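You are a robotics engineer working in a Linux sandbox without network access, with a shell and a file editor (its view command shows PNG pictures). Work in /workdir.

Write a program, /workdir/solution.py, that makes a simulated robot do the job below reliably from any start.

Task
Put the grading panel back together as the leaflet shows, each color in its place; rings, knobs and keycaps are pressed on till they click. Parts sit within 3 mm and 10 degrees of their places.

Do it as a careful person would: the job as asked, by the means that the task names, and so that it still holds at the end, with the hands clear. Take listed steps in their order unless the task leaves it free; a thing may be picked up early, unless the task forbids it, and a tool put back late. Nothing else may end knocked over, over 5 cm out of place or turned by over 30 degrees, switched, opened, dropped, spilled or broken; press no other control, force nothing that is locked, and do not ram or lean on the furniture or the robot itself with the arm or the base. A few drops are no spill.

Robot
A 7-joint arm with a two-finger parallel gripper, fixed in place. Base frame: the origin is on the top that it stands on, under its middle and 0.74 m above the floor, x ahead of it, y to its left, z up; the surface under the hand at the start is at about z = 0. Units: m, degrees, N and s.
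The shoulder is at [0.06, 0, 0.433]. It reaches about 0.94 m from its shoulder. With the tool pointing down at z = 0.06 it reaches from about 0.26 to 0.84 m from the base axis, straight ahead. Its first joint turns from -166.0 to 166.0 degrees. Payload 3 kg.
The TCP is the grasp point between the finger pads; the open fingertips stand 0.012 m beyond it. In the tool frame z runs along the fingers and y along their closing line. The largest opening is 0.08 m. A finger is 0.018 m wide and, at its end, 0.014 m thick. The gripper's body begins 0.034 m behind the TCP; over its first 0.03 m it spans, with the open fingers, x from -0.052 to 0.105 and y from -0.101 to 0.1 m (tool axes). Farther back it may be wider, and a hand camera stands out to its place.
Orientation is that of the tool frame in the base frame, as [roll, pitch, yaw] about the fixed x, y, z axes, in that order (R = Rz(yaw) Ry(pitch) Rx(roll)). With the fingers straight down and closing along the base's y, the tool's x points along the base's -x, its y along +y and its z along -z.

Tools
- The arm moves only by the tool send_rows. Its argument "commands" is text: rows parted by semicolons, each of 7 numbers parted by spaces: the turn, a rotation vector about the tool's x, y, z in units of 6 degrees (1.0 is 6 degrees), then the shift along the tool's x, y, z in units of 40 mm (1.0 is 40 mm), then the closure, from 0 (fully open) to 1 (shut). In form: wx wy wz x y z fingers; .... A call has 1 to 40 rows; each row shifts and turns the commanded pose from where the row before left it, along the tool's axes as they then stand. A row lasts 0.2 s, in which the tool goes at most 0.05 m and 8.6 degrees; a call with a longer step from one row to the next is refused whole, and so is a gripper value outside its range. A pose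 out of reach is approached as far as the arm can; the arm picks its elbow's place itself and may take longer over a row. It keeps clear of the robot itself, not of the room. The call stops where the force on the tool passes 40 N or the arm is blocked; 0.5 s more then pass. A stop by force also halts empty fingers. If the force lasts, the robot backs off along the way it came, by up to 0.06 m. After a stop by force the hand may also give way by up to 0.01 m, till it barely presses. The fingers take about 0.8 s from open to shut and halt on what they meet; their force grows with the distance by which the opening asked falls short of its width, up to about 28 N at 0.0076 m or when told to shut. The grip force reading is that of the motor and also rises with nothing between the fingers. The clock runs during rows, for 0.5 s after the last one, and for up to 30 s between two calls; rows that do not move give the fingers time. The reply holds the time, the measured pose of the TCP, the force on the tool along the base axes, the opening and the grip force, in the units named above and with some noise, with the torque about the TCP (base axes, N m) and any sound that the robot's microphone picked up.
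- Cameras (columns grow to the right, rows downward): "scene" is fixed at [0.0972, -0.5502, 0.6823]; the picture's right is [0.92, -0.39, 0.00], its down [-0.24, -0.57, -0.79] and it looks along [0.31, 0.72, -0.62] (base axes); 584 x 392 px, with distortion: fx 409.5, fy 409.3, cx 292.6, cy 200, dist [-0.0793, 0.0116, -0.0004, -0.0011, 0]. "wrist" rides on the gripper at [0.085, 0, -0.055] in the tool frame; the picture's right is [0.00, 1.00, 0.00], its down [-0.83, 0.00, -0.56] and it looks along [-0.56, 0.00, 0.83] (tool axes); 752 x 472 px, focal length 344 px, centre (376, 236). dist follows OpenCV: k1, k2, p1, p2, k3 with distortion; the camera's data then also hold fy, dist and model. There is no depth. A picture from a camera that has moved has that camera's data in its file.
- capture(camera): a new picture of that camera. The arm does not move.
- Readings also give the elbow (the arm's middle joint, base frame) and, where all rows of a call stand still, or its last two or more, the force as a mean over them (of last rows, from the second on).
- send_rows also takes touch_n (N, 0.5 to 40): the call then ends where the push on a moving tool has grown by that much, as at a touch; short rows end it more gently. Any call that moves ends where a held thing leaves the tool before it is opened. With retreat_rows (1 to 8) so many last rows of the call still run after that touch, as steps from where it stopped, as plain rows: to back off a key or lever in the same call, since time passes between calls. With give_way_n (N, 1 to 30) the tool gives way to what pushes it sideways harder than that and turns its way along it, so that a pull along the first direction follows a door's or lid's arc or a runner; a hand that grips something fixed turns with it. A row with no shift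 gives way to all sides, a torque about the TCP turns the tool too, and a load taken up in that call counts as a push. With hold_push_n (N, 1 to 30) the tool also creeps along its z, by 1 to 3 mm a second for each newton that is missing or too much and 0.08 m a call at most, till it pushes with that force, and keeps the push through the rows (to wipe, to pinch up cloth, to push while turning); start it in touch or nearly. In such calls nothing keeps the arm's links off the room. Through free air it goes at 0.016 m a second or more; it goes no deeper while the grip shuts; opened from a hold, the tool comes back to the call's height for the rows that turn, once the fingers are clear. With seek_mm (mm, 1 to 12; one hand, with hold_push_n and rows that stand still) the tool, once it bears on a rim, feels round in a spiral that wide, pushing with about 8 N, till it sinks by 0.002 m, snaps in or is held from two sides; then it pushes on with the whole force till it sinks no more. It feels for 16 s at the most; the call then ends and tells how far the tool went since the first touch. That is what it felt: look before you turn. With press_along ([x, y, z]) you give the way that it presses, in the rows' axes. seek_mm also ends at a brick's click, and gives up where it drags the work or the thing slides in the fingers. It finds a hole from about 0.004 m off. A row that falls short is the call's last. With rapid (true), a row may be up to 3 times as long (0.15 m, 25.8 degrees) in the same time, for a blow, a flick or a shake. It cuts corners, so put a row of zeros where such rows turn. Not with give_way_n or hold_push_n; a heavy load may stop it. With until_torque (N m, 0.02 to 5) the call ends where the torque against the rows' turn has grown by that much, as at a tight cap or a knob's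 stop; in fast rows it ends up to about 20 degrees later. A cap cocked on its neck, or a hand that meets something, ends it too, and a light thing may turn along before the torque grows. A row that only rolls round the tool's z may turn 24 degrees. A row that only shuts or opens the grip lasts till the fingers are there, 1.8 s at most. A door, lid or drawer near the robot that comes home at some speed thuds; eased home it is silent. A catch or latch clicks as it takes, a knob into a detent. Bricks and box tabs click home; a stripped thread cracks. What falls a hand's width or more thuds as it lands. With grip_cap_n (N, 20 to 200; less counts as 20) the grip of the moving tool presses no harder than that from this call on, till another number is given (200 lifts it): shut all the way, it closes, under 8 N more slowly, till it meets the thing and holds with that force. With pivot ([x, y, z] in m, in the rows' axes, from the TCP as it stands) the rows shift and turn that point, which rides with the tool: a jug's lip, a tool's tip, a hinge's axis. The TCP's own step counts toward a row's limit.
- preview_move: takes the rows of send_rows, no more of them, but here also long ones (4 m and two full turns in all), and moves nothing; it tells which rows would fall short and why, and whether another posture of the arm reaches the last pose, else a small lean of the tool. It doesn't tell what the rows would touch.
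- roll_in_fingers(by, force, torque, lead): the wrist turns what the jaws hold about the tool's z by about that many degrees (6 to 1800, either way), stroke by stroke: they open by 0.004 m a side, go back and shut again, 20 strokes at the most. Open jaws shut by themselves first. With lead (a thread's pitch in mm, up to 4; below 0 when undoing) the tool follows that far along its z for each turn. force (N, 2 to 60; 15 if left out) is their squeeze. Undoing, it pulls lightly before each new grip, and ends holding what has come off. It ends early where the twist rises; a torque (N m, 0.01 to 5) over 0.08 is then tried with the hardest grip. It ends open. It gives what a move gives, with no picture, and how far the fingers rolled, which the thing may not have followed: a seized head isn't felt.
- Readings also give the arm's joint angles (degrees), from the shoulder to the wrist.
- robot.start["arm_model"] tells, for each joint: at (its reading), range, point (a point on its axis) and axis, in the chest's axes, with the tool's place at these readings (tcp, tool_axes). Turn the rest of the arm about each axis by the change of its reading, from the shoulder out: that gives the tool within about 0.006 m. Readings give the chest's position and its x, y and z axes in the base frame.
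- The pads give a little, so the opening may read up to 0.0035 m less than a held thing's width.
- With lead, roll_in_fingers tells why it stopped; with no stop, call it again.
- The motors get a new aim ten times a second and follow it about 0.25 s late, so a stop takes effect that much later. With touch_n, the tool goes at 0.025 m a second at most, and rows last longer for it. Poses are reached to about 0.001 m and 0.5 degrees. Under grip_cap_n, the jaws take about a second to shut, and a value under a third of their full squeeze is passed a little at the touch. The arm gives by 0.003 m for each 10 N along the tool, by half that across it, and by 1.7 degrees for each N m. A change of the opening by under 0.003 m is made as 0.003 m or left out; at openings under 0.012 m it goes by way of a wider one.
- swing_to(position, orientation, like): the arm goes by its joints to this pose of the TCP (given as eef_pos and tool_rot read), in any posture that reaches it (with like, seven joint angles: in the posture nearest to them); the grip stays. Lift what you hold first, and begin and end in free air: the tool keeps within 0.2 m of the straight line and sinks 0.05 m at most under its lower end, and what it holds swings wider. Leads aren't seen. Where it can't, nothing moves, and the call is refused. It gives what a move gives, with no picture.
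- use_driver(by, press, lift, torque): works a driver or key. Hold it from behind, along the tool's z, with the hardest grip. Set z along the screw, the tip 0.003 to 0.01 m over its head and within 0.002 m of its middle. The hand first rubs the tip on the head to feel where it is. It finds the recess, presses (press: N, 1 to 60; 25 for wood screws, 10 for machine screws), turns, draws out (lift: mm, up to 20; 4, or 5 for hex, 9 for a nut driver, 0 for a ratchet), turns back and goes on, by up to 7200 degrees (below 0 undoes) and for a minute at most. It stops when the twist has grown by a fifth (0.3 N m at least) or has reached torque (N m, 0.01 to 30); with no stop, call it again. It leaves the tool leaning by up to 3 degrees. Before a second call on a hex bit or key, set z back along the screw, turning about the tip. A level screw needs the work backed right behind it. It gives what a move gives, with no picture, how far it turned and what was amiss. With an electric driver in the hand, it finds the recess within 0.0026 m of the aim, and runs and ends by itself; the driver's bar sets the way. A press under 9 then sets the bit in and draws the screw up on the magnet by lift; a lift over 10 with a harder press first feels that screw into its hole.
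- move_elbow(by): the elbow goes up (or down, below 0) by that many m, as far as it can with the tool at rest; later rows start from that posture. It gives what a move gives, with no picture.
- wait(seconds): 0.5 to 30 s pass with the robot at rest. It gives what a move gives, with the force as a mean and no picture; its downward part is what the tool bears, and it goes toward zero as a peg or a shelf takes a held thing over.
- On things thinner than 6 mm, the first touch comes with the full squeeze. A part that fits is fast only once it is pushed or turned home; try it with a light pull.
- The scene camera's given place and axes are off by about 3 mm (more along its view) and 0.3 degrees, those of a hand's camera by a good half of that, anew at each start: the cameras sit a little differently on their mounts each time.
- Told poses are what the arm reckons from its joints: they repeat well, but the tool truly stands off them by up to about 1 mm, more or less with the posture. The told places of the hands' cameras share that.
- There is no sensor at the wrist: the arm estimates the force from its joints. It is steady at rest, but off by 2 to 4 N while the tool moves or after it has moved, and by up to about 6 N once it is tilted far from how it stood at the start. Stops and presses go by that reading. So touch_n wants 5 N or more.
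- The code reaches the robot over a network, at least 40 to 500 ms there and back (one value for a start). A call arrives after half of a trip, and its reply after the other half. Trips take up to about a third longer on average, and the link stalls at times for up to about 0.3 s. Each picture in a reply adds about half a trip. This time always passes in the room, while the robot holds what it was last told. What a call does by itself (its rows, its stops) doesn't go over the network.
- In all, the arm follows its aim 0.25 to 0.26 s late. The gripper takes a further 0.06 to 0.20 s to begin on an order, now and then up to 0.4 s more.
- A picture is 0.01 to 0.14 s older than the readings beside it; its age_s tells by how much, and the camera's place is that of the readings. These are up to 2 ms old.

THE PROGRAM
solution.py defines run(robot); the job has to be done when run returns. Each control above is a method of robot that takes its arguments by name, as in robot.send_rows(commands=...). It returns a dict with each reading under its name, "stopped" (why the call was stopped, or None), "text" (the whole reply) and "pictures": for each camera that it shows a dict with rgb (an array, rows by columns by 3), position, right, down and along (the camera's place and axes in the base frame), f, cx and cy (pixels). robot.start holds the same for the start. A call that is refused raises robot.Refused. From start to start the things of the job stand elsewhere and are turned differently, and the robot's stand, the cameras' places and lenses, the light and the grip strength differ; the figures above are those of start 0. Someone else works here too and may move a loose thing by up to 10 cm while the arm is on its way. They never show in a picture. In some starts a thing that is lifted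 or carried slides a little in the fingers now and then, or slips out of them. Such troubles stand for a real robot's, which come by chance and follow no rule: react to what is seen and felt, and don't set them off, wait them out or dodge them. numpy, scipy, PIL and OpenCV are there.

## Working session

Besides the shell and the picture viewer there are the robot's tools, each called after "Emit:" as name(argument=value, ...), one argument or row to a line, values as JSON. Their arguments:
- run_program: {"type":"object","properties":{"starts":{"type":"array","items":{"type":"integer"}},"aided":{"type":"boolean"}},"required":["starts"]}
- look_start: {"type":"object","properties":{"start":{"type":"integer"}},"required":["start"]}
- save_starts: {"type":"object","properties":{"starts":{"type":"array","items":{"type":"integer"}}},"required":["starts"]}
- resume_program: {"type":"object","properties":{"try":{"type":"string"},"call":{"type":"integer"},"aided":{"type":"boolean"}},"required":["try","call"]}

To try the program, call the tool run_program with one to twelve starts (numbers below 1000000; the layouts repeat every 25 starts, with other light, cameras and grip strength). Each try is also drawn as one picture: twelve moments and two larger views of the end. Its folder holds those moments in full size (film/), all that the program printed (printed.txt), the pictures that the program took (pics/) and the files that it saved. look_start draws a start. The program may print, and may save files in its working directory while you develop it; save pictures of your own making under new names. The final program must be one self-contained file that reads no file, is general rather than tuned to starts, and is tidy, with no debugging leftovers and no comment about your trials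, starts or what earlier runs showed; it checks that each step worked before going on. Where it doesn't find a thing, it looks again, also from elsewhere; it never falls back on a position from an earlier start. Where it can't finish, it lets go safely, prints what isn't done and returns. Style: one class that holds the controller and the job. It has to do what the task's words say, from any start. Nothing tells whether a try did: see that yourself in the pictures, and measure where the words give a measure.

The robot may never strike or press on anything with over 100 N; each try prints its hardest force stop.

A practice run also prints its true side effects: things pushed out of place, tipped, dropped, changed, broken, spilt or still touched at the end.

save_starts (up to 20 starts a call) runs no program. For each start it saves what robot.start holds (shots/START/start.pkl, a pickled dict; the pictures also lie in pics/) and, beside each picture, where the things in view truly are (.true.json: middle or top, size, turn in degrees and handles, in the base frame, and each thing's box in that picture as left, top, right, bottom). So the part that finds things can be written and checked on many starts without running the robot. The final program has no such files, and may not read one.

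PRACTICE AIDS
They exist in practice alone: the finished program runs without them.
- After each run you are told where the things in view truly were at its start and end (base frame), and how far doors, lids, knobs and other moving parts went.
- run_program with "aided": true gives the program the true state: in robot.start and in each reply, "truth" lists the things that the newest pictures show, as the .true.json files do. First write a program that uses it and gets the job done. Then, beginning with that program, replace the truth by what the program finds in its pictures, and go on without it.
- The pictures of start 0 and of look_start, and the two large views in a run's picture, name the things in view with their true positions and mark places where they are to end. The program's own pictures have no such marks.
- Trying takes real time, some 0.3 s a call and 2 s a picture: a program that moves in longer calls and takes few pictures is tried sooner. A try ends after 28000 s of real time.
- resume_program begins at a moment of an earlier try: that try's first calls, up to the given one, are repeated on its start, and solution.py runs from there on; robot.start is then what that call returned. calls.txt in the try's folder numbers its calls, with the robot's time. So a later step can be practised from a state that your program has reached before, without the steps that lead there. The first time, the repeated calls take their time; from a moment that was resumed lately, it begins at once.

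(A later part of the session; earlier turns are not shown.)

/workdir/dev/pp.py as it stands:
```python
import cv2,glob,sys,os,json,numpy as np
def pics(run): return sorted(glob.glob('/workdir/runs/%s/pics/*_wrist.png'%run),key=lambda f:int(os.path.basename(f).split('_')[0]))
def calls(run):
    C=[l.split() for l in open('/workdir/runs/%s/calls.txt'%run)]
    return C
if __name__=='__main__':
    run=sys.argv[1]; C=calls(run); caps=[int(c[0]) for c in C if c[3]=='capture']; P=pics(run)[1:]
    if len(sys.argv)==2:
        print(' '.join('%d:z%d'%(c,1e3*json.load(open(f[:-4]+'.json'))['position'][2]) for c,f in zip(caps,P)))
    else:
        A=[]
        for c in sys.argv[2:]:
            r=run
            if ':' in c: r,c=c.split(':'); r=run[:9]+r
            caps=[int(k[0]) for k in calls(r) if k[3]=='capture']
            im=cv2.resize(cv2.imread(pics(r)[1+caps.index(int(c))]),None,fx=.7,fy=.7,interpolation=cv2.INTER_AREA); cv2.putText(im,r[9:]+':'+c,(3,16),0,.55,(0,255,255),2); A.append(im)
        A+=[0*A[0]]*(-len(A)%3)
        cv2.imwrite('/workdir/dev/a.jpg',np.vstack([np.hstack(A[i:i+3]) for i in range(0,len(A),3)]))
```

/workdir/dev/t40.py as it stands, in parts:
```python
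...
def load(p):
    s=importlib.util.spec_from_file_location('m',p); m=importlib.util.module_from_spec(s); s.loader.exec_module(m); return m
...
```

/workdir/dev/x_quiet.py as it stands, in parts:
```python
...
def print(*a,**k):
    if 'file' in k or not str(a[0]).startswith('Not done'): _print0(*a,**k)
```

Emit:
run_program(
  starts=[901,903,905,907,909,911,913,915,917,919,921,923],
)

```text
start 901: the program ran to its end; ended at 594 s after 397 calls; force stops 0; side effects: none; picture: runs/061_start901/film.png
truly, at the start (base frame, m): grading panel middle [0.284, 0.163, 0.019], turned -90.0 degrees; black trackball middle [0.295, 0.39, 0.022], turned 90.0 degrees; grey trackball middle [0.38, 0.39, 0.022], turned 90.0 degrees; trackball ring middle [0.002, 0.416, 0.007], turned -95.0 degrees; trackball ring middle [0.295, 0.49, 0.011], turned 90.0 degrees; trackball ring middle [0.38, 0.49, 0.011], turned 90.0 degrees; red knob middle [0.285, -0.08, 0.014], turned 91.0 degrees; green knob middle [0.288, -0.22, 0.014], turned 91.0 degrees; blue knob middle [0.337, -0.149, 0.014], turned 91.0 degrees; white knob middle [0.187, -0.152, 0.014], turned 91.0 degrees; white knob middle [0.237, -0.151, 0.014], turned 91.0 degrees; white knob middle [0.385, -0.078, 0.014], turned 91.0 degrees; yellow keycap middle [0.188, -0.222, 0.012], turned -98.0 degrees; yellow keycap middle [0.335, -0.079, 0.012], turned -89.0 degrees; teal keycap middle [0.235, -0.081, 0.012], turned -80.0 degrees; teal keycap middle [0.387, -0.148, 0.012], turned -98.0 degrees
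truly, at the end (base frame, m): grading panel middle [0.282, 0.161, 0.019], turned -90.0 degrees; black trackball middle [0.235, 0.254, 0.029], turned 92.0 degrees; grey trackball middle [0.236, 0.161, 0.029], turned 92.0 degrees; white trackball middle [0.236, 0.069, 0.029], turned 36.0 degrees; trackball ring middle [0.236, 0.069, 0.033], turned 177.0 degrees; trackball ring middle [0.236, 0.161, 0.033], turned 90.0 degrees; trackball ring middle [0.235, 0.253, 0.033], turned 90.0 degrees; red knob middle [0.349, 0.277, 0.038], turned 150.0 degrees; green knob middle [0.349, 0.231, 0.038], turned -178.0 degrees; blue knob middle [0.35, 0.185, 0.038], turned 149.0 degrees; white knob middle [0.35, 0.139, 0.038], turned -119.0 degrees; white knob middle [0.35, 0.093, 0.038], turned -179.0 degrees; white knob middle [0.35, 0.047, 0.038], turned 121.0 degrees; yellow keycap middle [0.302, 0.277, 0.037], turned 0.0 degrees; yellow keycap middle [0.302, 0.244, 0.037], turned 1.0 degrees; teal keycap middle [0.302, 0.211, 0.037], turned 0.0 degrees

start 903: the program ran to its end; ended at 605 s after 392 calls; force stops 0; side effects: none; picture: runs/061_start903/film.png
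truly, at the start (base frame, m): grading panel middle [0.42, -0.052, 0.019], turned 47.0 degrees; black trackball middle [0.555, 0.138, 0.022], turned 45.0 degrees; grey trackball middle [0.615, 0.078, 0.022], turned 45.0 degrees; white trackball middle [0.495, 0.198, 0.022], turned 45.0 degrees; trackball ring middle [0.602, 0.293, 0.011], turned -124.0 degrees; trackball ring middle [0.626, 0.208, 0.011], turned 45.0 degrees; trackball ring middle [0.686, 0.148, 0.011], turned 45.0 degrees; red knob middle [0.24, -0.182, 0.014], turned 47.0 degrees; green knob middle [0.145, -0.285, 0.014], turned 47.0 degrees; blue knob middle [0.229, -0.267, 0.014], turned 47.0 degrees; white knob middle [0.119, -0.166, 0.014], turned 47.0 degrees; white knob middle [0.155, -0.2, 0.014], turned 47.0 degrees; white knob middle [0.313, -0.25, 0.014], turned 47.0 degrees; yellow keycap middle [0.071, -0.217, 0.012], turned -142.0 degrees; yellow keycap middle [0.276, -0.216, 0.012], turned -133.0 degrees; teal keycap middle [0.203, -0.148, 0.012], turned -124.0 degrees
truly, at the end (base frame, m): grading panel middle [0.419, -0.052, 0.019], turned 47.0 degrees; black trackball middle [0.389, -0.15, 0.029], turned -1.0 degrees; grey trackball middle [0.453, -0.084, 0.029], turned 14.0 degrees; white trackball middle [0.516, -0.016, 0.029], turned 18.0 degrees; trackball ring middle [0.452, -0.083, 0.033], turned -171.0 degrees; trackball ring middle [0.389, -0.15, 0.033], turned 30.0 degrees; trackball ring middle [0.515, -0.016, 0.033], turned 46.0 degrees; red knob middle [0.29, -0.089, 0.038], turned 78.0 degrees; green knob middle [0.322, -0.055, 0.038], turned 121.0 degrees; blue knob middle [0.354, -0.022, 0.038], turned 108.0 degrees; white knob middle [0.448, 0.079, 0.038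], turned 136.0 degrees; white knob middle [0.417, 0.045, 0.038], turned 77.0 degrees; white knob middle [0.385, 0.012, 0.038], turned 98.0 degrees; yellow keycap middle [0.347, -0.097, 0.037], turned -44.0 degrees; yellow keycap middle [0.324, -0.121, 0.037], turned 47.0 degrees; teal keycap middle [0.392, -0.049, 0.037], turned 137.0 degrees

start 905: the program ran to its end; ended at 637 s after 417 calls; force stops 0; side effects: none; picture: runs/061_start905/film.png
truly, at the start (base frame, m): grading panel middle [0.243, 0.397, 0.019], turned -92.0 degrees; black trackball middle [0.285, 0.638, 0.022], turned 89.0 degrees; grey trackball middle [0.37, 0.636, 0.022], turned 89.0 degrees; white trackball middle [0.201, 0.639, 0.022], turned 89.0 degrees; trackball ring middle [0.201, 0.762, 0.011], turned 74.0 degrees; trackball ring middle [0.287, 0.738, 0.011], turned 89.0 degrees; trackball ring middle [0.372, 0.736, 0.011], turned 89.0 degrees; red knob middle [0.295, 0.175, 0.014], turned 90.0 degrees; green knob middle [0.295, 0.035, 0.014], turned 90.0 degrees; blue knob middle [0.345, 0.105, 0.014], turned 90.0 degrees; white knob middle [0.195, 0.105, 0.014], turned 90.0 degrees; white knob middle [0.245, 0.105, 0.014], turned 90.0 degrees; white knob middle [0.395, 0.175, 0.014], turned 90.0 degrees; yellow keycap middle [0.195, 0.035, 0.012], turned -99.0 degrees; yellow keycap middle [0.345, 0.175, 0.012], turned -90.0 degrees; teal keycap middle [0.245, 0.175, 0.012], turned -81.0 degrees
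truly, at the end (base frame, m): grading panel middle [0.242, 0.397, 0.019], turned -92.0 degrees; black trackball middle [0.199, 0.49, 0.029], turned 89.0 degrees; grey trackball middle [0.196, 0.398, 0.029], turned 104.0 degrees; white trackball middle [0.193, 0.307, 0.029], turned 98.0 degrees; trackball ring middle [0.196, 0.398, 0.033], turned -77.0 degrees; trackball ring middle [0.193, 0.306, 0.033], turned -31.0 degrees; trackball ring middle [0.199, 0.49, 0.033], turned -76.0 degrees; red knob middle [0.314, 0.51, 0.038], turned 120.0 degrees; green knob middle [0.312, 0.464, 0.038], turned 134.0 degrees; blue knob middle [0.311, 0.418, 0.038], turned 148.0 degrees; white knob middle [0.309, 0.372, 0.038], turned 150.0 degrees; white knob middle [0.308, 0.326, 0.038], turned 120.0 degrees; white knob middle [0.307, 0.28, 0.038], turned 106.0 degrees; yellow keycap middle [0.267, 0.512, 0.037], turned -92.0 degrees; yellow keycap middle [0.266, 0.479, 0.037], turned -2.0 degrees; teal keycap middle [0.265, 0.446, 0.037], turned 178.0 degrees
blue knob: the part is not between the fingers

start 907: the program ran to its end; ended at 590 s after 388 calls; force stops 0; side effects: none; picture: runs/061_start907/film.png
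truly, at the start (base frame, m): grading panel middle [0.509, 0.072, 0.019], turned -42.0 degrees; black trackball middle [0.688, 0.277, 0.022], turned 50.0 degrees; grey trackball middle [0.753, 0.222, 0.022], turned 50.0 degrees; white trackball middle [0.624, 0.332, 0.022], turned 50.0 degrees; trackball ring middle [0.654, 0.5, 0.007], turned 101.0 degrees; trackball ring middle [0.753, 0.353, 0.011], turned 50.0 degrees; trackball ring middle [0.818, 0.298, 0.011], turned 50.0 degrees; red knob middle [0.373, -0.045, 0.014], turned 48.0 degrees; green knob middle [0.28, -0.149, 0.014], turned 48.0 degrees; blue knob middle [0.364, -0.13, 0.014], turned 48.0 degrees; white knob middle [0.252, -0.031, 0.014], turned 48.0 degrees; white knob middle [0.29, -0.064, 0.014], turned 48.0 degrees; white knob middle [0.448, -0.112, 0.014], turned 48.0 degrees; yellow keycap middle [0.206, -0.083, 0.012], turned -141.0 degrees; yellow keycap middle [0.411, -0.078, 0.012], turned -132.0 degrees; teal keycap middle [0.336, -0.012, 0.012], turned -123.0 degrees
truly, at the end (base frame, m): grading panel middle [0.508, 0.073, 0.019], turned -41.0 degrees; black trackball middle [0.408, 0.099, 0.029], turned 35.0 degrees; grey trackball middle [0.478, 0.038, 0.029], turned 34.0 degrees; white trackball middle [0.546, -0.023, 0.029], turned 19.0 degrees; trackball ring middle [0.409, 0.099, 0.033], turned 180.0 degrees; trackball ring middle [0.478, 0.038, 0.033], turned -105.0 degrees; trackball ring middle [0.547, -0.023, 0.033], turned -134.0 degrees; red knob middle [0.467, 0.2, 0.038], turned 93.0 degrees; green knob middle [0.501, 0.169, 0.038], turned 79.0 degrees; blue knob middle [0.536, 0.139, 0.038], turned 79.0 degrees; white knob middle [0.639, 0.048, 0.038],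 turned 63.0 degrees; white knob middle [0.605, 0.078, 0.038], turned 63.0 degrees; white knob middle [0.57, 0.108, 0.038], turned 64.0 degrees; yellow keycap middle [0.46, 0.143, 0.037], turned 49.0 degrees; yellow keycap middle [0.435, 0.165, 0.037], turned -130.0 degrees; teal keycap middle [0.509, 0.099, 0.037], turned -131.0 degrees

start 909: the program ran to its end; ended at 662 s after 419 calls; force stops 0; side effects: none; picture: runs/061_start909/film.png
truly, at the start (base frame, m): grading panel middle [0.22, 0.344, 0.019], turned 153.0 degrees; black trackball middle [0.295, 0.59, 0.022], turned 90.0 degrees; grey trackball middle [0.38, 0.59, 0.022], turned 90.0 degrees; white trackball middle [0.21, 0.59, 0.022], turned 90.0 degrees; trackball ring middle [0.06, 0.632, 0.007], turned 162.0 degrees; trackball ring middle [0.295, 0.69, 0.011], turned 90.0 degrees; trackball ring middle [0.38, 0.69, 0.011], turned 90.0 degrees; red knob middle [0.287, 0.116, 0.014], turned 89.0 degrees; green knob middle [0.284, -0.024, 0.014], turned 89.0 degrees; blue knob middle [0.336, 0.045, 0.014], turned 89.0 degrees; white knob middle [0.186, 0.048, 0.014], turned 89.0 degrees; white knob middle [0.236, 0.047, 0.014], turned 89.0 degrees; white knob middle [0.387, 0.114, 0.014], turned 89.0 degrees; yellow keycap middle [0.184, -0.022, 0.012], turned -100.0 degrees; yellow keycap middle [0.337, 0.115, 0.012], turned -91.0 degrees; teal keycap middle [0.237, 0.117, 0.012], turned -82.0 degrees
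truly, at the end (base frame, m): grading panel middle [0.218, 0.343, 0.019], turned 153.0 degrees; black trackball middle [0.322, 0.343, 0.029], turned 76.0 degrees; grey trackball middle [0.239, 0.385, 0.029], turned 84.0 degrees; white trackball middle [0.157, 0.426, 0.029], turned 90.0 degrees; trackball ring middle [0.239, 0.385, 0.033], turned 117.0 degrees; trackball ring middle [0.321, 0.343, 0.033], turned 90.0 degrees; trackball ring middle [0.157, 0.426, 0.033], turned 137.0 degrees; red knob middle [0.29, 0.231, 0.038], turned 75.0 degrees; green knob middle [0.249, 0.252, 0.038], turned 104.0 degrees; blue knob middle [0.208, 0.272, 0.038], turned 148.0 degrees; white knob middle [0.085, 0.335, 0.038], turned 119.0 degrees; white knob middle [0.126, 0.314, 0.038], turned 179.0 degrees; white knob middle [0.167, 0.293, 0.038], turned 179.0 degrees; yellow keycap middle [0.312, 0.273, 0.037], turned 154.0 degrees; yellow keycap middle [0.283, 0.288, 0.037], turned -117.0 degrees; teal keycap middle [0.253, 0.302, 0.037], turned 64.0 degrees

start 911: the program ran to its end; ended at 597 s after 414 calls; force stops 0; side effects: none; picture: runs/061_start911/film.png
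truly, at the start (base frame, m): grading panel middle [0.265, 0.353, 0.019], turned 178.0 degrees; black trackball middle [0.26, 0.579, 0.022], turned 84.0 degrees; grey trackball middle [0.345, 0.57, 0.022], turned 84.0 degrees; white trackball middle [0.176, 0.587, 0.022], turned 84.0 degrees; trackball ring middle [0.101, 0.716, 0.007], turned -129.0 degrees; trackball ring middle [0.27, 0.678, 0.011], turned 84.0 degrees; trackball ring middle [0.355, 0.67, 0.011], turned 84.0 degrees; red knob middle [0.287, 0.115, 0.014], turned 90.0 degrees; green knob middle [0.288, -0.025, 0.014], turned 90.0 degrees; blue knob middle [0.337, 0.046, 0.014], turned 90.0 degrees; white knob middle [0.187, 0.045, 0.014], turned 90.0 degrees; white knob middle [0.237, 0.045, 0.014], turned 90.0 degrees; white knob middle [0.387, 0.116, 0.014], turned 90.0 degrees; yellow keycap middle [0.188, -0.025, 0.012], turned -99.0 degrees; yellow keycap middle [0.337, 0.116, 0.012], turned -90.0 degrees; teal keycap middle [0.237, 0.115, 0.012], turned -81.0 degrees
truly, at the end (base frame, m): grading panel middle [0.265, 0.353, 0.019], turned 177.0 degrees; black trackball middle [0.359, 0.395, 0.029], turned 70.0 degrees; grey trackball middle [0.267, 0.4, 0.029], turned 84.0 degrees; white trackball middle [0.175, 0.404, 0.029], turned 84.0 degrees; trackball ring middle [0.267, 0.399, 0.033], turned 134.0 degrees; trackball ring middle [0.175, 0.403, 0.033], turned 119.0 degrees; trackball ring middle [0.359, 0.395, 0.033], turned 103.0 degrees; red knob middle [0.377, 0.28, 0.038], turned 106.0 degrees; green knob middle [0.331, 0.282, 0.038], turned 135.0 degrees; blue knob middle [0.285, 0.284, 0.038], turned 121.0 degrees; white knob middle [0.239, 0.286, 0.038], turned 60.0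 degrees; white knob middle [0.193, 0.288, 0.038], turned 121.0 degrees; white knob middle [0.147, 0.29, 0.038], turned -75.0 degrees; yellow keycap middle [0.379, 0.327, 0.037], turned 177.0 degrees; yellow keycap middle [0.346, 0.329, 0.037], turned -93.0 degrees; teal keycap middle [0.313, 0.33, 0.037], turned 88.0 degrees

start 913: the program ran to its end; ended at 550 s after 380 calls; force stops 0; side effects: none; picture: runs/061_start913/film.png
truly, at the start (base frame, m): grading panel middle [0.378, -0.321, 0.019], turned 76.0 degrees; black trackball middle [0.593, -0.298, 0.022], turned -3.0 degrees; grey trackball middle [0.589, -0.383, 0.022], turned -3.0 degrees; white trackball middle [0.597, -0.213, 0.022], turned -3.0 degrees; trackball ring middle [0.719, -0.015, 0.007], turned 75.0 degrees; trackball ring middle [0.693, -0.303, 0.011], turned -3.0 degrees; trackball ring middle [0.689, -0.388, 0.011], turned -3.0 degrees; red knob middle [0.175, -0.295, 0.014], turned 0.0 degrees; green knob middle [0.035, -0.295, 0.014], turned 0.0 degrees; blue knob middle [0.105, -0.345, 0.014], turned 0.0 degrees; white knob middle [0.105, -0.195, 0.014], turned 0.0 degrees; white knob middle [0.105, -0.245, 0.014], turned 0.0 degrees; white knob middle [0.175, -0.395, 0.014], turned 0.0 degrees; yellow keycap middle [0.175, -0.345, 0.012], turned 180.0 degrees; teal keycap middle [0.175, -0.245, 0.012], turned -171.0 degrees; teal keycap middle [0.105, -0.395, 0.012], turned 171.0 degrees
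truly, at the end (base frame, m): grading panel middle [0.378, -0.321, 0.019], turned 76.0 degrees; black trackball middle [0.401, -0.421, 0.029], turned -18.0 degrees; grey trackball middle [0.422, -0.332, 0.029], turned -9.0 degrees; white trackball middle [0.444, -0.242, 0.029], turned -18.0 degrees; trackball ring middle [0.444, -0.242, 0.033], turned 29.0 degrees; trackball ring middle [0.422, -0.332, 0.033], turned -1.0 degrees; trackball ring middle [0.401, -0.421, 0.033], turned 1.0 degrees; red knob middle [0.284, -0.416, 0.038], turned 14.0 degrees; green knob middle [0.295, -0.371, 0.038], turned 30.0 degrees; blue knob middle [0.306, -0.327, 0.038], turned 9.0 degrees; white knob middle [0.317, -0.282, 0.038], turned -15.0 degrees; white knob middle [0.328, -0.237, 0.038], turned 14.0 degrees; white knob middle [0.339, -0.193, 0.038], turned 44.0 degrees; yellow keycap middle [0.33, -0.428, 0.037], turned 167.0 degrees; yellow keycap middle [0.338, -0.396, 0.037], turned 166.0 degrees; teal keycap middle [0.346, -0.364, 0.037], turned 166.0 degrees

start 915: the program ran to its end; ended at 699 s after 414 calls; force stops 0; side effects: none; picture: runs/061_start915/film.png
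truly, at the start (base frame, m): grading panel middle [0.262, 0.348, 0.019], turned 160.0 degrees; black trackball middle [0.263, 0.563, 0.022], turned 90.0 degrees; grey trackball middle [0.348, 0.563, 0.022], turned 90.0 degrees; white trackball middle [0.178, 0.562, 0.022], turned 90.0 degrees; trackball ring middle [0.177, 0.662, 0.011], turned 90.0 degrees; trackball ring middle [0.262, 0.663, 0.011], turned 90.0 degrees; trackball ring middle [0.347, 0.663, 0.011], turned 90.0 degrees; red knob middle [0.295, 0.125, 0.014], turned 90.0 degrees; green knob middle [0.295, -0.015, 0.014], turned 90.0 degrees; blue knob middle [0.345, 0.055, 0.014], turned 90.0 degrees; white knob middle [0.195, 0.055, 0.014], turned 90.0 degrees; white knob middle [0.245, 0.055, 0.014], turned 90.0 degrees; white knob middle [0.395, 0.125, 0.014], turned 90.0 degrees; yellow keycap middle [0.345, 0.125, 0.012], turned -90.0 degrees; teal keycap middle [0.245, 0.125, 0.012], turned -81.0 degrees; teal keycap middle [0.395, 0.055, 0.012], turned -99.0 degrees
truly, at the end (base frame, m): grading panel middle [0.261, 0.347, 0.019], turned 160.0 degrees; black trackball middle [0.363, 0.359, 0.029], turned 60.0 degrees; grey trackball middle [0.277, 0.39, 0.029], turned 91.0 degrees; white trackball middle [0.19, 0.422, 0.029], turned 89.0 degrees; trackball ring middle [0.19, 0.422, 0.033], turned 120.0 degrees; trackball ring middle [0.277, 0.39, 0.033], turned 90.0 degrees; trackball ring middle [0.363, 0.359, 0.033], turned 75.0 degrees; red knob middle [0.346, 0.244, 0.038], turned 91.0 degrees; green knob middle [0.302, 0.259, 0.038], turned 120.0 degrees; blue knob middle [0.259, 0.275, 0.038], turned 135.0 degrees; white knob middle [0.216, 0.291, 0.038], turned 44.0 degrees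; white knob middle [0.13, 0.322, 0.038], turned -180.0 degrees; white knob middle [0.173, 0.307, 0.038], turned 180.0 degrees; yellow keycap middle [0.362, 0.288, 0.037], turned 160.0 degrees; yellow keycap middle [0.331, 0.299, 0.037], turned -110.0 degrees; teal keycap middle [0.3, 0.31, 0.037], turned 70.0 degrees

start 917: the program ran to its end; ended at 618 s after 399 calls; force stops 0; side effects: none; picture: runs/061_start917/film.png
truly, at the start (base frame, m): grading panel middle [0.254, 0.41, 0.019], turned 24.0 degrees; black trackball middle [0.302, 0.636, 0.022], turned 88.0 degrees; grey trackball middle [0.387, 0.633, 0.022], turned 88.0 degrees; white trackball middle [0.217, 0.639, 0.022], turned 88.0 degrees; trackball ring middle [0.081, 0.693, 0.007], turned 0.0 degrees; trackball ring middle [0.306, 0.736, 0.011], turned 88.0 degrees; trackball ring middle [0.391, 0.733, 0.011], turned 88.0 degrees; red knob middle [0.278, 0.186, 0.014], turned 91.0 degrees; green knob middle [0.28, 0.046, 0.014], turned 91.0 degrees; blue knob middle [0.329, 0.117, 0.014], turned 91.0 degrees; white knob middle [0.179, 0.115, 0.014], turned 91.0 degrees; white knob middle [0.229, 0.116, 0.014], turned 91.0 degrees; white knob middle [0.378, 0.188, 0.014], turned 91.0 degrees; yellow keycap middle [0.328, 0.187, 0.012], turned -89.0 degrees; teal keycap middle [0.228, 0.186, 0.012], turned -80.0 degrees; teal keycap middle [0.379, 0.118, 0.012], turned -98.0 degrees
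truly, at the end (base frame, m): grading panel middle [0.254, 0.409, 0.019], turned 24.0 degrees; black trackball middle [0.189, 0.33, 0.029], turned 90.0 degrees; grey trackball middle [0.272, 0.367, 0.029], turned 88.0 degrees; white trackball middle [0.357, 0.404, 0.029], turned 73.0 degrees; trackball ring middle [0.188, 0.33, 0.033], turned -29.0 degrees; trackball ring middle [0.273, 0.367, 0.033], turned -44.0 degrees; trackball ring middle [0.357, 0.404, 0.033], turned -65.0 degrees; red knob middle [0.121, 0.425, 0.038], turned 122.0 degrees; green knob middle [0.163, 0.443, 0.038], turned 151.0 degrees; blue knob middle [0.205, 0.462, 0.038], turned 122.0 degrees; white knob middle [0.331, 0.518, 0.038], turned 151.0 degrees; white knob middle [0.289, 0.499, 0.038], turned 122.0 degrees; white knob middle [0.247, 0.481, 0.038], turned 122.0 degrees; yellow keycap middle [0.17, 0.395, 0.037], turned 23.0 degrees; yellow keycap middle [0.14, 0.381, 0.037], turned -67.0 degrees; teal keycap middle [0.23, 0.422, 0.037], turned 114.0 degrees

start 919: the program ran to its end; ended at 785 s after 429 calls; force stops 0; side effects: none; picture: runs/061_start919/film.png
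truly, at the start (base frame, m): grading panel middle [0.24, 0.315, 0.019], turned 7.0 degrees; black trackball middle [0.292, 0.558, 0.022], turned 78.0 degrees; grey trackball middle [0.375, 0.54, 0.022], turned 78.0 degrees; white trackball middle [0.209, 0.575, 0.022], turned 78.0 degrees; trackball ring middle [0.216, 0.711, 0.011], turned 122.0 degrees; trackball ring middle [0.313, 0.656, 0.011], turned 78.0 degrees; trackball ring middle [0.396, 0.638, 0.011], turned 78.0 degrees; red knob middle [0.293, 0.122, 0.014], turned 87.0 degrees; green knob middle [0.287, -0.017, 0.014], turned 87.0 degrees; blue knob middle [0.34, 0.05, 0.014], turned 87.0 degrees; white knob middle [0.19, 0.057, 0.014], turned 87.0 degrees; white knob middle [0.24, 0.055, 0.014], turned 87.0 degrees; white knob middle [0.393, 0.118, 0.014], turned 87.0 degrees; yellow keycap middle [0.187, -0.013, 0.012], turned -102.0 degrees; yellow keycap middle [0.343, 0.12, 0.012], turned -93.0 degrees; teal keycap middle [0.243, 0.125, 0.012], turned -84.0 degrees
truly, at the end (base frame, m): grading panel middle [0.239, 0.313, 0.019], turned 7.0 degrees; black trackball middle [0.154, 0.256, 0.029], turned 35.0 degrees; grey trackball middle [0.245, 0.268, 0.029], turned 76.0 degrees; white trackball middle [0.337, 0.279, 0.029], turned 48.0 degrees; trackball ring middle [0.336, 0.279, 0.033], turned 0.0 degrees; trackball ring middle [0.154, 0.256, 0.033], turned 77.0 degrees; trackball ring middle [0.245, 0.267, 0.033], turned 77.0 degrees; red knob middle [0.117, 0.366, 0.038], turned 133.0 degrees; green knob middle [0.162, 0.372, 0.038], turned 147.0 degrees; blue knob middle [0.208, 0.378, 0.038], turned 117.0 degrees; white knob middle [0.345, 0.395, 0.038], turned 73.0 degrees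; white knob middle [0.299, 0.389, 0.038], turned 133.0 degrees; white knob middle [0.254, 0.383, 0.038], turned 117.0 degrees; yellow keycap middle [0.155, 0.323, 0.037], turned 7.0 degrees; yellow keycap middle [0.122, 0.319, 0.037], turned 7.0 degrees; teal keycap middle [0.22, 0.332, 0.037], turned -83.0 degrees
silver ring: the fingers did not close on the part as they should

start 921: the program ran to its end; ended at 690 s after 379 calls; force stops 0; side effects: none; picture: runs/061_start921/film.png
truly, at the start (base frame, m): grading panel middle [0.311, 0.406, 0.019], turned -10.0 degrees; black trackball middle [0.286, 0.648, 0.022], turned 77.0 degrees; grey trackball middle [0.369, 0.629, 0.022], turned 77.0 degrees; white trackball middle [0.203, 0.666, 0.022], turned 77.0 degrees; trackball ring middle [0.225, 0.764, 0.011], turned 77.0 degrees; trackball ring middle [0.308, 0.745, 0.011], turned 77.0 degrees; trackball ring middle [0.391, 0.727, 0.011], turned 77.0 degrees; red knob middle [0.295, 0.225, 0.014], turned 90.0 degrees; green knob middle [0.295, 0.085, 0.014], turned 90.0 degrees; blue knob middle [0.345, 0.155, 0.014], turned 90.0 degrees; white knob middle [0.195, 0.155, 0.014], turned 90.0 degrees; white knob middle [0.245, 0.155, 0.014], turned 90.0 degrees; white knob middle [0.395, 0.225, 0.014], turned 90.0 degrees; yellow keycap middle [0.195, 0.085, 0.012], turned -99.0 degrees; yellow keycap middle [0.345, 0.225, 0.012], turned -90.0 degrees; teal keycap middle [0.245, 0.225, 0.012], turned -81.0 degrees
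truly, at the end (base frame, m): grading panel middle [0.31, 0.404, 0.019], turned -10.0 degrees; black trackball middle [0.212, 0.375, 0.029], turned 88.0 degrees; grey trackball middle [0.303, 0.359, 0.029], turned 78.0 degrees; white trackball middle [0.394, 0.343, 0.029], turned 48.0 degrees; trackball ring middle [0.212, 0.374, 0.033], turned -42.0 degrees; trackball ring middle [0.303, 0.359, 0.033], turned -56.0 degrees; trackball ring middle [0.393, 0.343, 0.033], turned -102.0 degrees; red knob middle [0.209, 0.491, 0.038], turned 120.0 degrees; green knob middle [0.254, 0.483, 0.038], turned 120.0 degrees; blue knob middle [0.299, 0.475, 0.038], turned 91.0 degrees; white knob middle [0.435, 0.452, 0.038], turned -75.0 degrees; white knob middle [0.39, 0.46, 0.038], turned 90.0 degrees; white knob middle [0.345, 0.467, 0.038], turned 91.0 degrees; yellow keycap middle [0.233, 0.439, 0.037], turned 81.0 degrees; yellow keycap middle [0.2, 0.444, 0.037], turned -100.0 degrees; teal keycap middle [0.298, 0.428, 0.037], turned 80.0 degrees

start 923: the program ran to its end; ended at 695 s after 410 calls; force stops 0; side effects: none; picture: runs/061_start923/film.png
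truly, at the start (base frame, m): grading panel middle [0.227, 0.349, 0.019], turned 154.0 degrees; black trackball middle [0.27, 0.586, 0.022], turned 88.0 degrees; grey trackball middle [0.355, 0.583, 0.022], turned 88.0 degrees; white trackball middle [0.185, 0.589, 0.022], turned 88.0 degrees; trackball ring middle [0.189, 0.689, 0.011], turned 88.0 degrees; trackball ring middle [0.274, 0.686, 0.011], turned 88.0 degrees; trackball ring middle [0.359, 0.682, 0.011], turned 88.0 degrees; red knob middle [0.295, 0.125, 0.014], turned 90.0 degrees; green knob middle [0.295, -0.015, 0.014], turned 90.0 degrees; blue knob middle [0.345, 0.055, 0.014], turned 90.0 degrees; white knob middle [0.195, 0.055, 0.014], turned 90.0 degrees; white knob middle [0.245, 0.055, 0.014], turned 90.0 degrees; white knob middle [0.395, 0.125, 0.014], turned 90.0 degrees; yellow keycap middle [0.195, -0.015, 0.012], turned -99.0 degrees; yellow keycap middle [0.345, 0.125, 0.012], turned -90.0 degrees; teal keycap middle [0.245, 0.125, 0.012], turned -81.0 degrees
truly, at the end (base frame, m): grading panel middle [0.226, 0.347, 0.019], turned 154.0 degrees; black trackball middle [0.329, 0.349, 0.029], turned 59.0 degrees; grey trackball middle [0.246, 0.389, 0.029], turned 88.0 degrees; white trackball middle [0.163, 0.429, 0.029], turned 88.0 degrees; trackball ring middle [0.246, 0.389, 0.033], turned 103.0 degrees; trackball ring middle [0.329, 0.349, 0.033], turned 89.0 degrees; trackball ring middle [0.163, 0.428, 0.033], turned 135.0 degrees; red knob middle [0.3, 0.236, 0.038], turned 76.0 degrees; green knob middle [0.259, 0.256, 0.038], turned 105.0 degrees; blue knob middle [0.217, 0.276, 0.038], turned 150.0 degrees; white knob middle [0.093, 0.336, 0.038], turned 134.0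 degrees; white knob middle [0.135, 0.316, 0.038], turned -180.0 degrees; white knob middle [0.176, 0.296, 0.038], turned 180.0 degrees; yellow keycap middle [0.321, 0.278, 0.037], turned 154.0 degrees; yellow keycap middle [0.291, 0.292, 0.037], turned -115.0 degrees; teal keycap middle [0.262, 0.307, 0.037], turned 64.0 degrees
```

```bash
cd /workdir; cat dev/ends.py; python3 dev/ends.py 061; cat runs/061_start*/printed.txt
```

```text
import cv2,glob,sys,os,numpy as np
A=[]
for d in sorted(glob.glob('/workdir/runs/%s_*'%sys.argv[1])):
    im=cv2.imread(d+'/film.png')[600:,640:].copy()
    m=(im[...,0]>230)&(im[...,2]>230)&(im[...,1]<40); ys,xs=np.nonzero(m)
    cx,cy=(int(np.clip(np.median(xs),160,480)),int(np.clip((ys.min()+ys.max())/2,120,280))) if len(xs) else (320,200)
    im=cv2.resize(im[cy-120:cy+120,cx-160:cx+160],(480,360),interpolation=cv2.INTER_CUBIC)
    cv2.putText(im,d.split('start')[-1],(3,350),0,.7,(0,0,255),2); A.append(im)
A+=[0*A[0]]*(-len(A)%4)
cv2.imwrite('/workdir/dev/a.jpg',np.vstack([np.hstack(A[i:i+4]) for i in range(0,len(A),4)]))
blue knob: the part is not between the fingers
silver ring: the fingers did not close on the part as they should
```

View /workdir/dev/a.jpg

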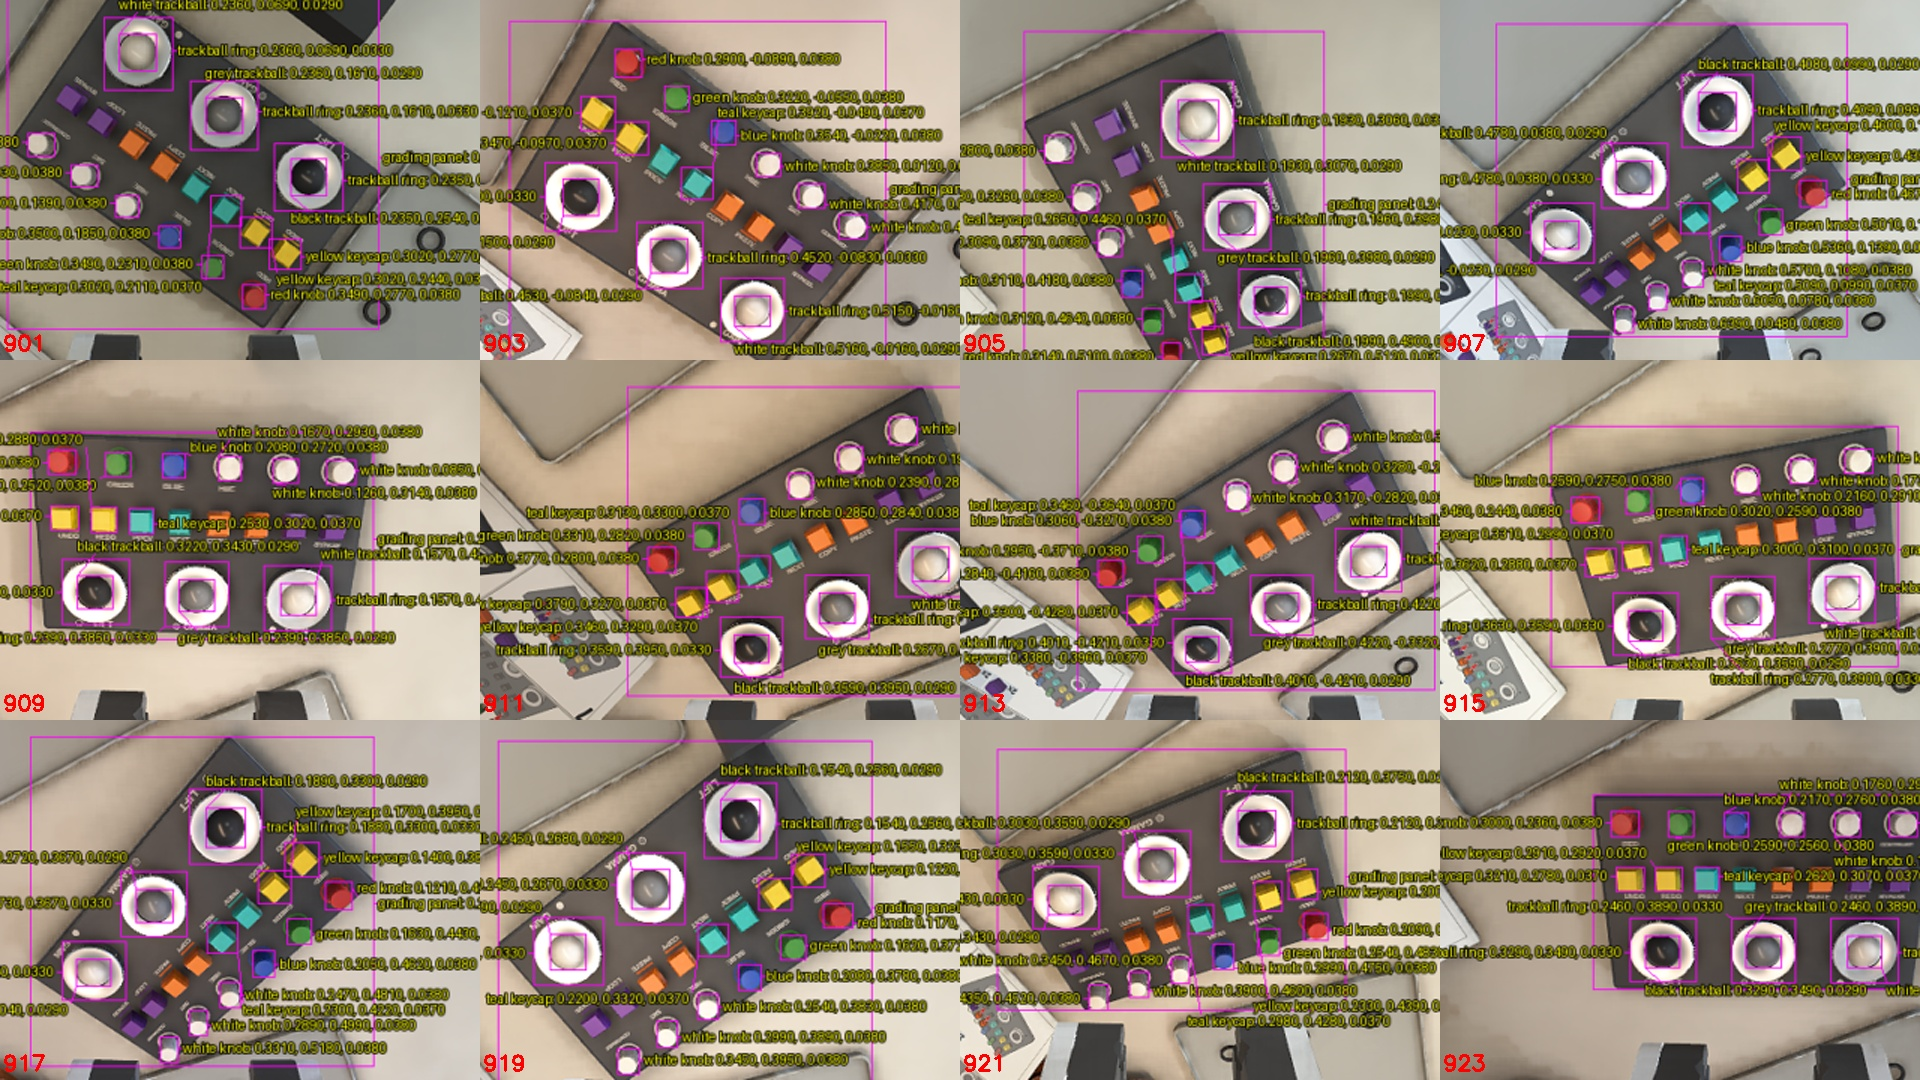

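```bash
cd /workdir; head -3 runs/061_start905/calls.txt; python3 - <<'E'
import sys; sys.path.insert(0,'dev')
import pp,json,numpy as np
for run in ['061_start905','061_start919']:
    C=pp.calls(run); caps=[int(c[0]) for c in C if c[3]=='capture']; P=pp.pics(run)[1:]
    print(run,' '.join('%d:(%d,%d,%d)'%(c,*(1e3*np.array(json.load(open(f[:-4]+'.json'))['position']))) for c,f in list(zip(caps,P))[10:58]))
    print([int(c[0]) for c in C if c[3]=='swing_to'])
E
```

```text
1 2.4 s send_rows
2 5.1 s swing_to
3 5.2 s preview_move
061_start905 30:(340,334,384) 32:(172,420,383) 36:(263,558,143) 38:(263,558,83) 43:(176,410,147) 49:(176,411,161) 53:(327,565,143) 55:(328,566,83) 60:(174,319,147) 66:(173,319,162) 70:(176,560,143) 72:(179,560,82) 78:(194,224,147) 84:(194,223,160) 89:(343,742,151) 91:(358,741,93) 97:(161,253,170) 108:(242,807,150) 110:(251,815,92) 117:(179,340,171) 128:(403,790,151) 130:(409,800,92) 137:(182,431,171) 147:(264,85,136) 149:(263,86,76) 154:(339,105,416) 157:(346,140,425) 159:(377,-20,425) 163:(319,39,136) 165:(319,40,75) 170:(267,348,156) 181:(238,22,153) 183:(226,20,94) 189:(279,412,173) 198:(222,135,136) 200:(222,135,76) 205:(271,439,155) 214:(321,135,135) 216:(322,135,75) 221:(247,223,155) 231:(194,78,153) 233:(183,72,94) 239:(276,273,173) 250:(175,108,164) 257:(293,348,189) 267:(310,119,133) 269:(311,121,73) 274:(261,331,154)
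[2, 16, 19, 21, 23, 25, 27, 29, 31, 153, 155, 158, 417]
061_start919 29:(345,139,425) 31:(377,-22,425) 34:(82,320,394) 38:(262,505,159) 40:(259,495,101) 45:(95,240,163) 51:(99,242,175) 55:(335,465,143) 57:(335,465,83) 62:(204,194,145) 68:(204,194,160) 72:(189,493,143) 74:(189,493,83) 79:(279,219,145) 85:(278,218,160) 89:(265,625,154) 91:(254,619,93) 96:(102,226,171) 105:(356,563,136) 107:(356,563,76) 112:(204,194,153) 122:(199,627,136) 124:(196,628,75) 130:(155,423,384) 134:(300,687,134) 136:(305,687,78) 142:(280,219,152) 152:(222,77,135) 154:(222,79,75) 159:(98,285,154) 170:(230,-19,152) 172:(218,-17,93) 178:(133,317,172) 187:(259,27,135) 189:(260,28,75) 194:(150,317,154) 205:(312,93,134) 207:(312,95,75) 212:(195,324,154) 222:(203,43,160) 224:(182,38,103) 231:(276,348,181) 241:(213,56,164) 243:(171,56,121) 249:(313,112,163) 257:(222,79,135) 259:(221,80,75) 264:(286,335,155)
[1, 4, 6, 20, 22, 24, 26, 28, 30, 32, 33, 129, 429]
```

```bash
cd /workdir; python3 dev/pp.py 061_start905 147 149 163 919:122 919:124 919:134
```

```text
(no output)
```

View /workdir/dev/a.jpg

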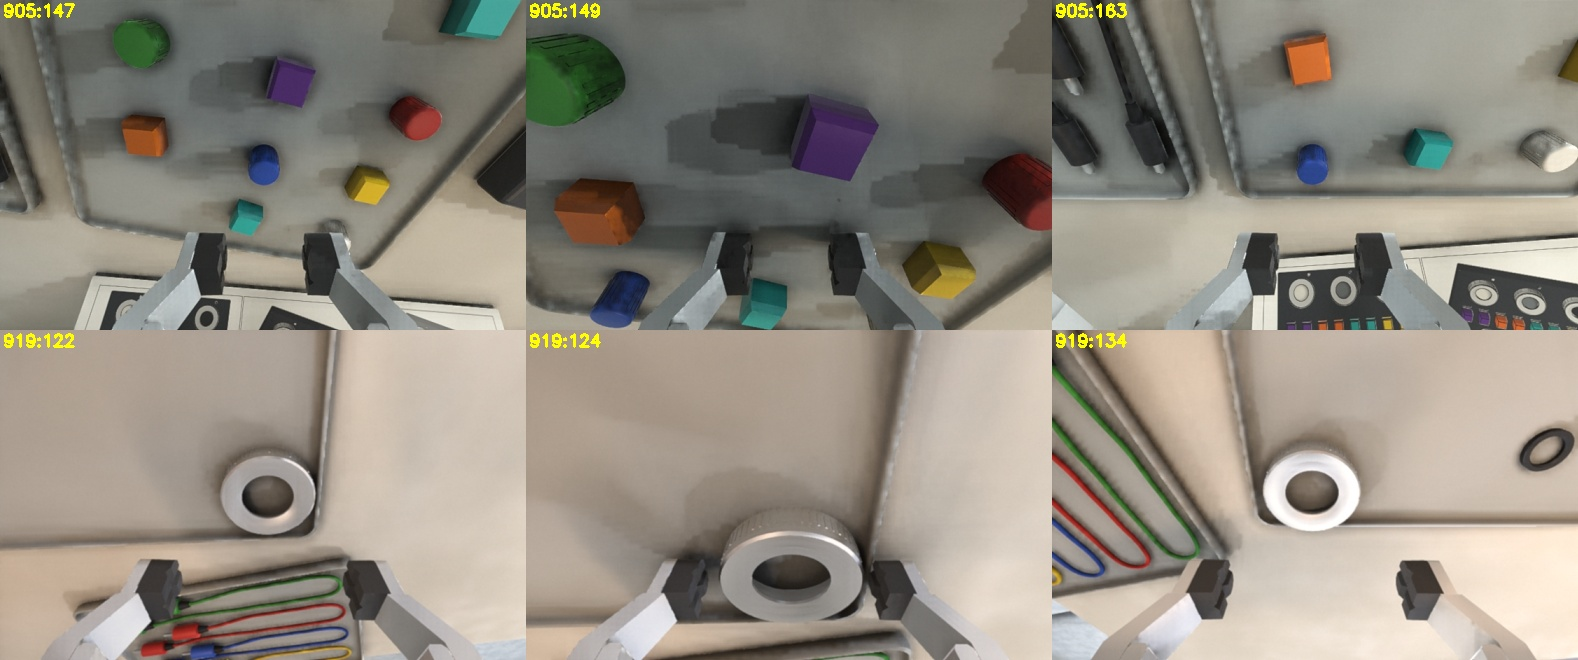

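Emit:
run_program(
  starts=[918,922,924],
)

```text
start 918: the program ran to its end; ended at 749 s after 420 calls; force stops 0; side effects: none; picture: runs/062_start918/film.png
truly, at the start (base frame, m): grading panel middle [0.363, -0.003, 0.019], turned -128.0 degrees; black trackball middle [0.555, 0.138, 0.022], turned 45.0 degrees; grey trackball middle [0.615, 0.078, 0.022], turned 45.0 degrees; white trackball middle [0.495, 0.198, 0.022], turned 45.0 degrees; trackball ring middle [0.626, 0.208, 0.011], turned 45.0 degrees; trackball ring middle [0.686, 0.148, 0.011], turned 45.0 degrees; red knob middle [0.227, -0.185, 0.014], turned 44.0 degrees; green knob middle [0.126, -0.282, 0.014], turned 44.0 degrees; blue knob middle [0.211, -0.27, 0.014], turned 44.0 degrees; white knob middle [0.107, -0.161, 0.014], turned 44.0 degrees; white knob middle [0.142, -0.197, 0.014], turned 44.0 degrees; white knob middle [0.296, -0.258, 0.014], turned 44.0 degrees; yellow keycap middle [0.057, -0.21, 0.012], turned -145.0 degrees; yellow keycap middle [0.261, -0.221, 0.012], turned -136.0 degrees; teal keycap middle [0.192, -0.149, 0.012], turned -127.0 degrees; teal keycap middle [0.245, -0.306, 0.012], turned -145.0 degrees
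truly, at the end (base frame, m): grading panel middle [0.362, -0.003, 0.019], turned -128.0 degrees; black trackball middle [0.382, 0.098, 0.029], turned 42.0 degrees; grey trackball middle [0.326, 0.025, 0.029], turned 40.0 degrees; white trackball middle [0.269, -0.048, 0.029], turned 3.0 degrees; trackball ring middle [0.269, -0.048, 0.033], turned -31.0 degrees; trackball ring middle [0.325, 0.025, 0.033], turned 45.0 degrees; trackball ring middle [0.382, 0.098, 0.033], turned 60.0 degrees; red knob middle [0.486, 0.045, 0.038], turned 103.0 degrees; green knob middle [0.458, 0.009, 0.038], turned 133.0 degrees; blue knob middle [0.429, -0.027, 0.038], turned 103.0 degrees; white knob middle [0.401, -0.063, 0.038], turned 133.0 degrees; white knob middle [0.373, -0.1, 0.038], turned 89.0 degrees; white knob middle [0.345, -0.136, 0.038], turned 36.0 degrees; yellow keycap middle [0.449, 0.075, 0.037], turned -38.0 degrees; yellow keycap middle [0.429, 0.049, 0.037], turned -38.0 degrees; teal keycap middle [0.409, 0.023, 0.037], turned 142.0 degrees
silver ring: the part slipped out of the fingers

start 922: the program ran to its end; ended at 674 s after 421 calls; force stops 0; side effects: none; picture: runs/062_start922/film.png
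truly, at the start (base frame, m): grading panel middle [0.279, 0.401, 0.019], turned -88.0 degrees; black trackball middle [0.295, 0.64, 0.022], turned 90.0 degrees; grey trackball middle [0.38, 0.64, 0.022], turned 90.0 degrees; white trackball middle [0.21, 0.64, 0.022], turned 90.0 degrees; trackball ring middle [0.09, 0.678, 0.007], turned 24.0 degrees; trackball ring middle [0.295, 0.74, 0.011], turned 90.0 degrees; trackball ring middle [0.38, 0.74, 0.011], turned 90.0 degrees; red knob middle [0.29, 0.179, 0.014], turned 86.0 degrees; green knob middle [0.282, 0.039, 0.014], turned 86.0 degrees; blue knob middle [0.336, 0.106, 0.014], turned 86.0 degrees; white knob middle [0.186, 0.115, 0.014], turned 86.0 degrees; white knob middle [0.236, 0.112, 0.014], turned 86.0 degrees; white knob middle [0.39, 0.172, 0.014], turned 86.0 degrees; yellow keycap middle [0.182, 0.045, 0.012], turned -103.0 degrees; yellow keycap middle [0.34, 0.176, 0.012], turned -94.0 degrees; teal keycap middle [0.24, 0.182, 0.012], turned -85.0 degrees
truly, at the end (base frame, m): grading panel middle [0.279, 0.401, 0.019], turned -88.0 degrees; black trackball middle [0.229, 0.491, 0.029], turned 90.0 degrees; grey trackball middle [0.233, 0.399, 0.029], turned 86.0 degrees; white trackball middle [0.236, 0.307, 0.029], turned 75.0 degrees; trackball ring middle [0.236, 0.307, 0.033], turned -7.0 degrees; trackball ring middle [0.233, 0.399, 0.033], turned 45.0 degrees; trackball ring middle [0.229, 0.491, 0.033], turned -45.0 degrees; red knob middle [0.343, 0.518, 0.038], turned 101.0 degrees; green knob middle [0.344, 0.472, 0.038], turned 131.0 degrees; blue knob middle [0.346, 0.426, 0.038], turned 131.0 degrees; white knob middle [0.347, 0.38, 0.038], turned 131.0 degrees;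 white knob middle [0.349, 0.334, 0.038], turned 102.0 degrees; white knob middle [0.351, 0.288, 0.038], turned 102.0 degrees; yellow keycap middle [0.296, 0.517, 0.037], turned -89.0 degrees; yellow keycap middle [0.297, 0.484, 0.037], turned 2.0 degrees; teal keycap middle [0.298, 0.451, 0.037], turned -178.0 degrees
silver ring: the part slipped out of the fingers

start 924: the program ran to its end; ended at 708 s after 413 calls; force stops 0; side effects: none; picture: runs/062_start924/film.png
truly, at the start (base frame, m): grading panel middle [0.44, -0.228, 0.019], turned -84.0 degrees; black trackball middle [0.662, -0.302, 0.022], turned 1.0 degrees; grey trackball middle [0.663, -0.387, 0.022], turned 1.0 degrees; white trackball middle [0.661, -0.217, 0.022], turned 1.0 degrees; trackball ring middle [0.762, -0.301, 0.011], turned 1.0 degrees; trackball ring middle [0.763, -0.386, 0.011], turned 1.0 degrees; red knob middle [0.256, -0.287, 0.014], turned 3.0 degrees; green knob middle [0.116, -0.295, 0.014], turned 3.0 degrees; blue knob middle [0.189, -0.341, 0.014], turned 3.0 degrees; white knob middle [0.181, -0.191, 0.014], turned 3.0 degrees; white knob middle [0.183, -0.241, 0.014], turned 3.0 degrees; white knob middle [0.262, -0.386, 0.014], turned 3.0 degrees; yellow keycap middle [0.111, -0.195, 0.012], turned 174.0 degrees; yellow keycap middle [0.259, -0.337, 0.012], turned -177.0 degrees; teal keycap middle [0.253, -0.237, 0.012], turned -168.0 degrees; teal keycap middle [0.192, -0.39, 0.012], turned 174.0 degrees
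truly, at the end (base frame, m): grading panel middle [0.44, -0.227, 0.019], turned -84.0 degrees; black trackball middle [0.384, -0.141, 0.029], turned -3.0 degrees; grey trackball middle [0.394, -0.233, 0.029], turned -1.0 degrees; white trackball middle [0.405, -0.324, 0.029], turned -28.0 degrees; trackball ring middle [0.384, -0.141, 0.033], turned 29.0 degrees; trackball ring middle [0.395, -0.233, 0.033], turned 15.0 degrees; trackball ring middle [0.405, -0.324, 0.033], turned 166.0 degrees; red knob middle [0.495, -0.105, 0.038], turned 49.0 degrees; green knob middle [0.5, -0.151, 0.038], turned 34.0 degrees; blue knob middle [0.505, -0.197, 0.038], turned 33.0 degrees; white knob middle [0.521, -0.334, 0.038], turned 64.0 degrees; white knob middle [0.516, -0.288, 0.038], turned 19.0 degrees; white knob middle [0.51, -0.243, 0.038], turned 18.0 degrees; yellow keycap middle [0.452, -0.143, 0.037], turned 7.0 degrees; yellow keycap middle [0.448, -0.11, 0.037], turned -174.0 degrees; teal keycap middle [0.459, -0.209, 0.037], turned -173.0 degrees
```

```bash
cd /workdir; python3 dev/ends.py 062; cp dev/a.jpg dev/b.jpg; python3 - <<'E'
import sys; sys.path.insert(0,'dev')
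import pp,json,numpy as np
for run in ['062_start918','062_start922']:
    C=pp.calls(run); print(run,[int(c[0]) for c in C if c[3]=='swing_to'], [int(c[0]) for c in C if c[3]=='capture'][14:46])
E
```

```text
062_start918 [1, 4, 6, 8, 22, 24, 26, 27, 29, 31, 33, 100, 102, 104, 106, 108, 420] [40, 45, 51, 56, 58, 64, 70, 74, 76, 81, 87, 91, 93, 101, 103, 105, 107, 109, 113, 115, 121, 130, 132, 137, 146, 148, 154, 163, 165, 170, 179, 181]
062_start922 [2, 16, 19, 21, 23, 25, 27, 29, 31, 112, 114, 116, 118, 120, 421] [44, 50, 54, 56, 62, 67, 71, 73, 78, 83, 87, 89, 95, 106, 108, 113, 115, 117, 119, 121, 126, 128, 134, 145, 147, 153, 162, 164, 169, 179, 181, 187]
```

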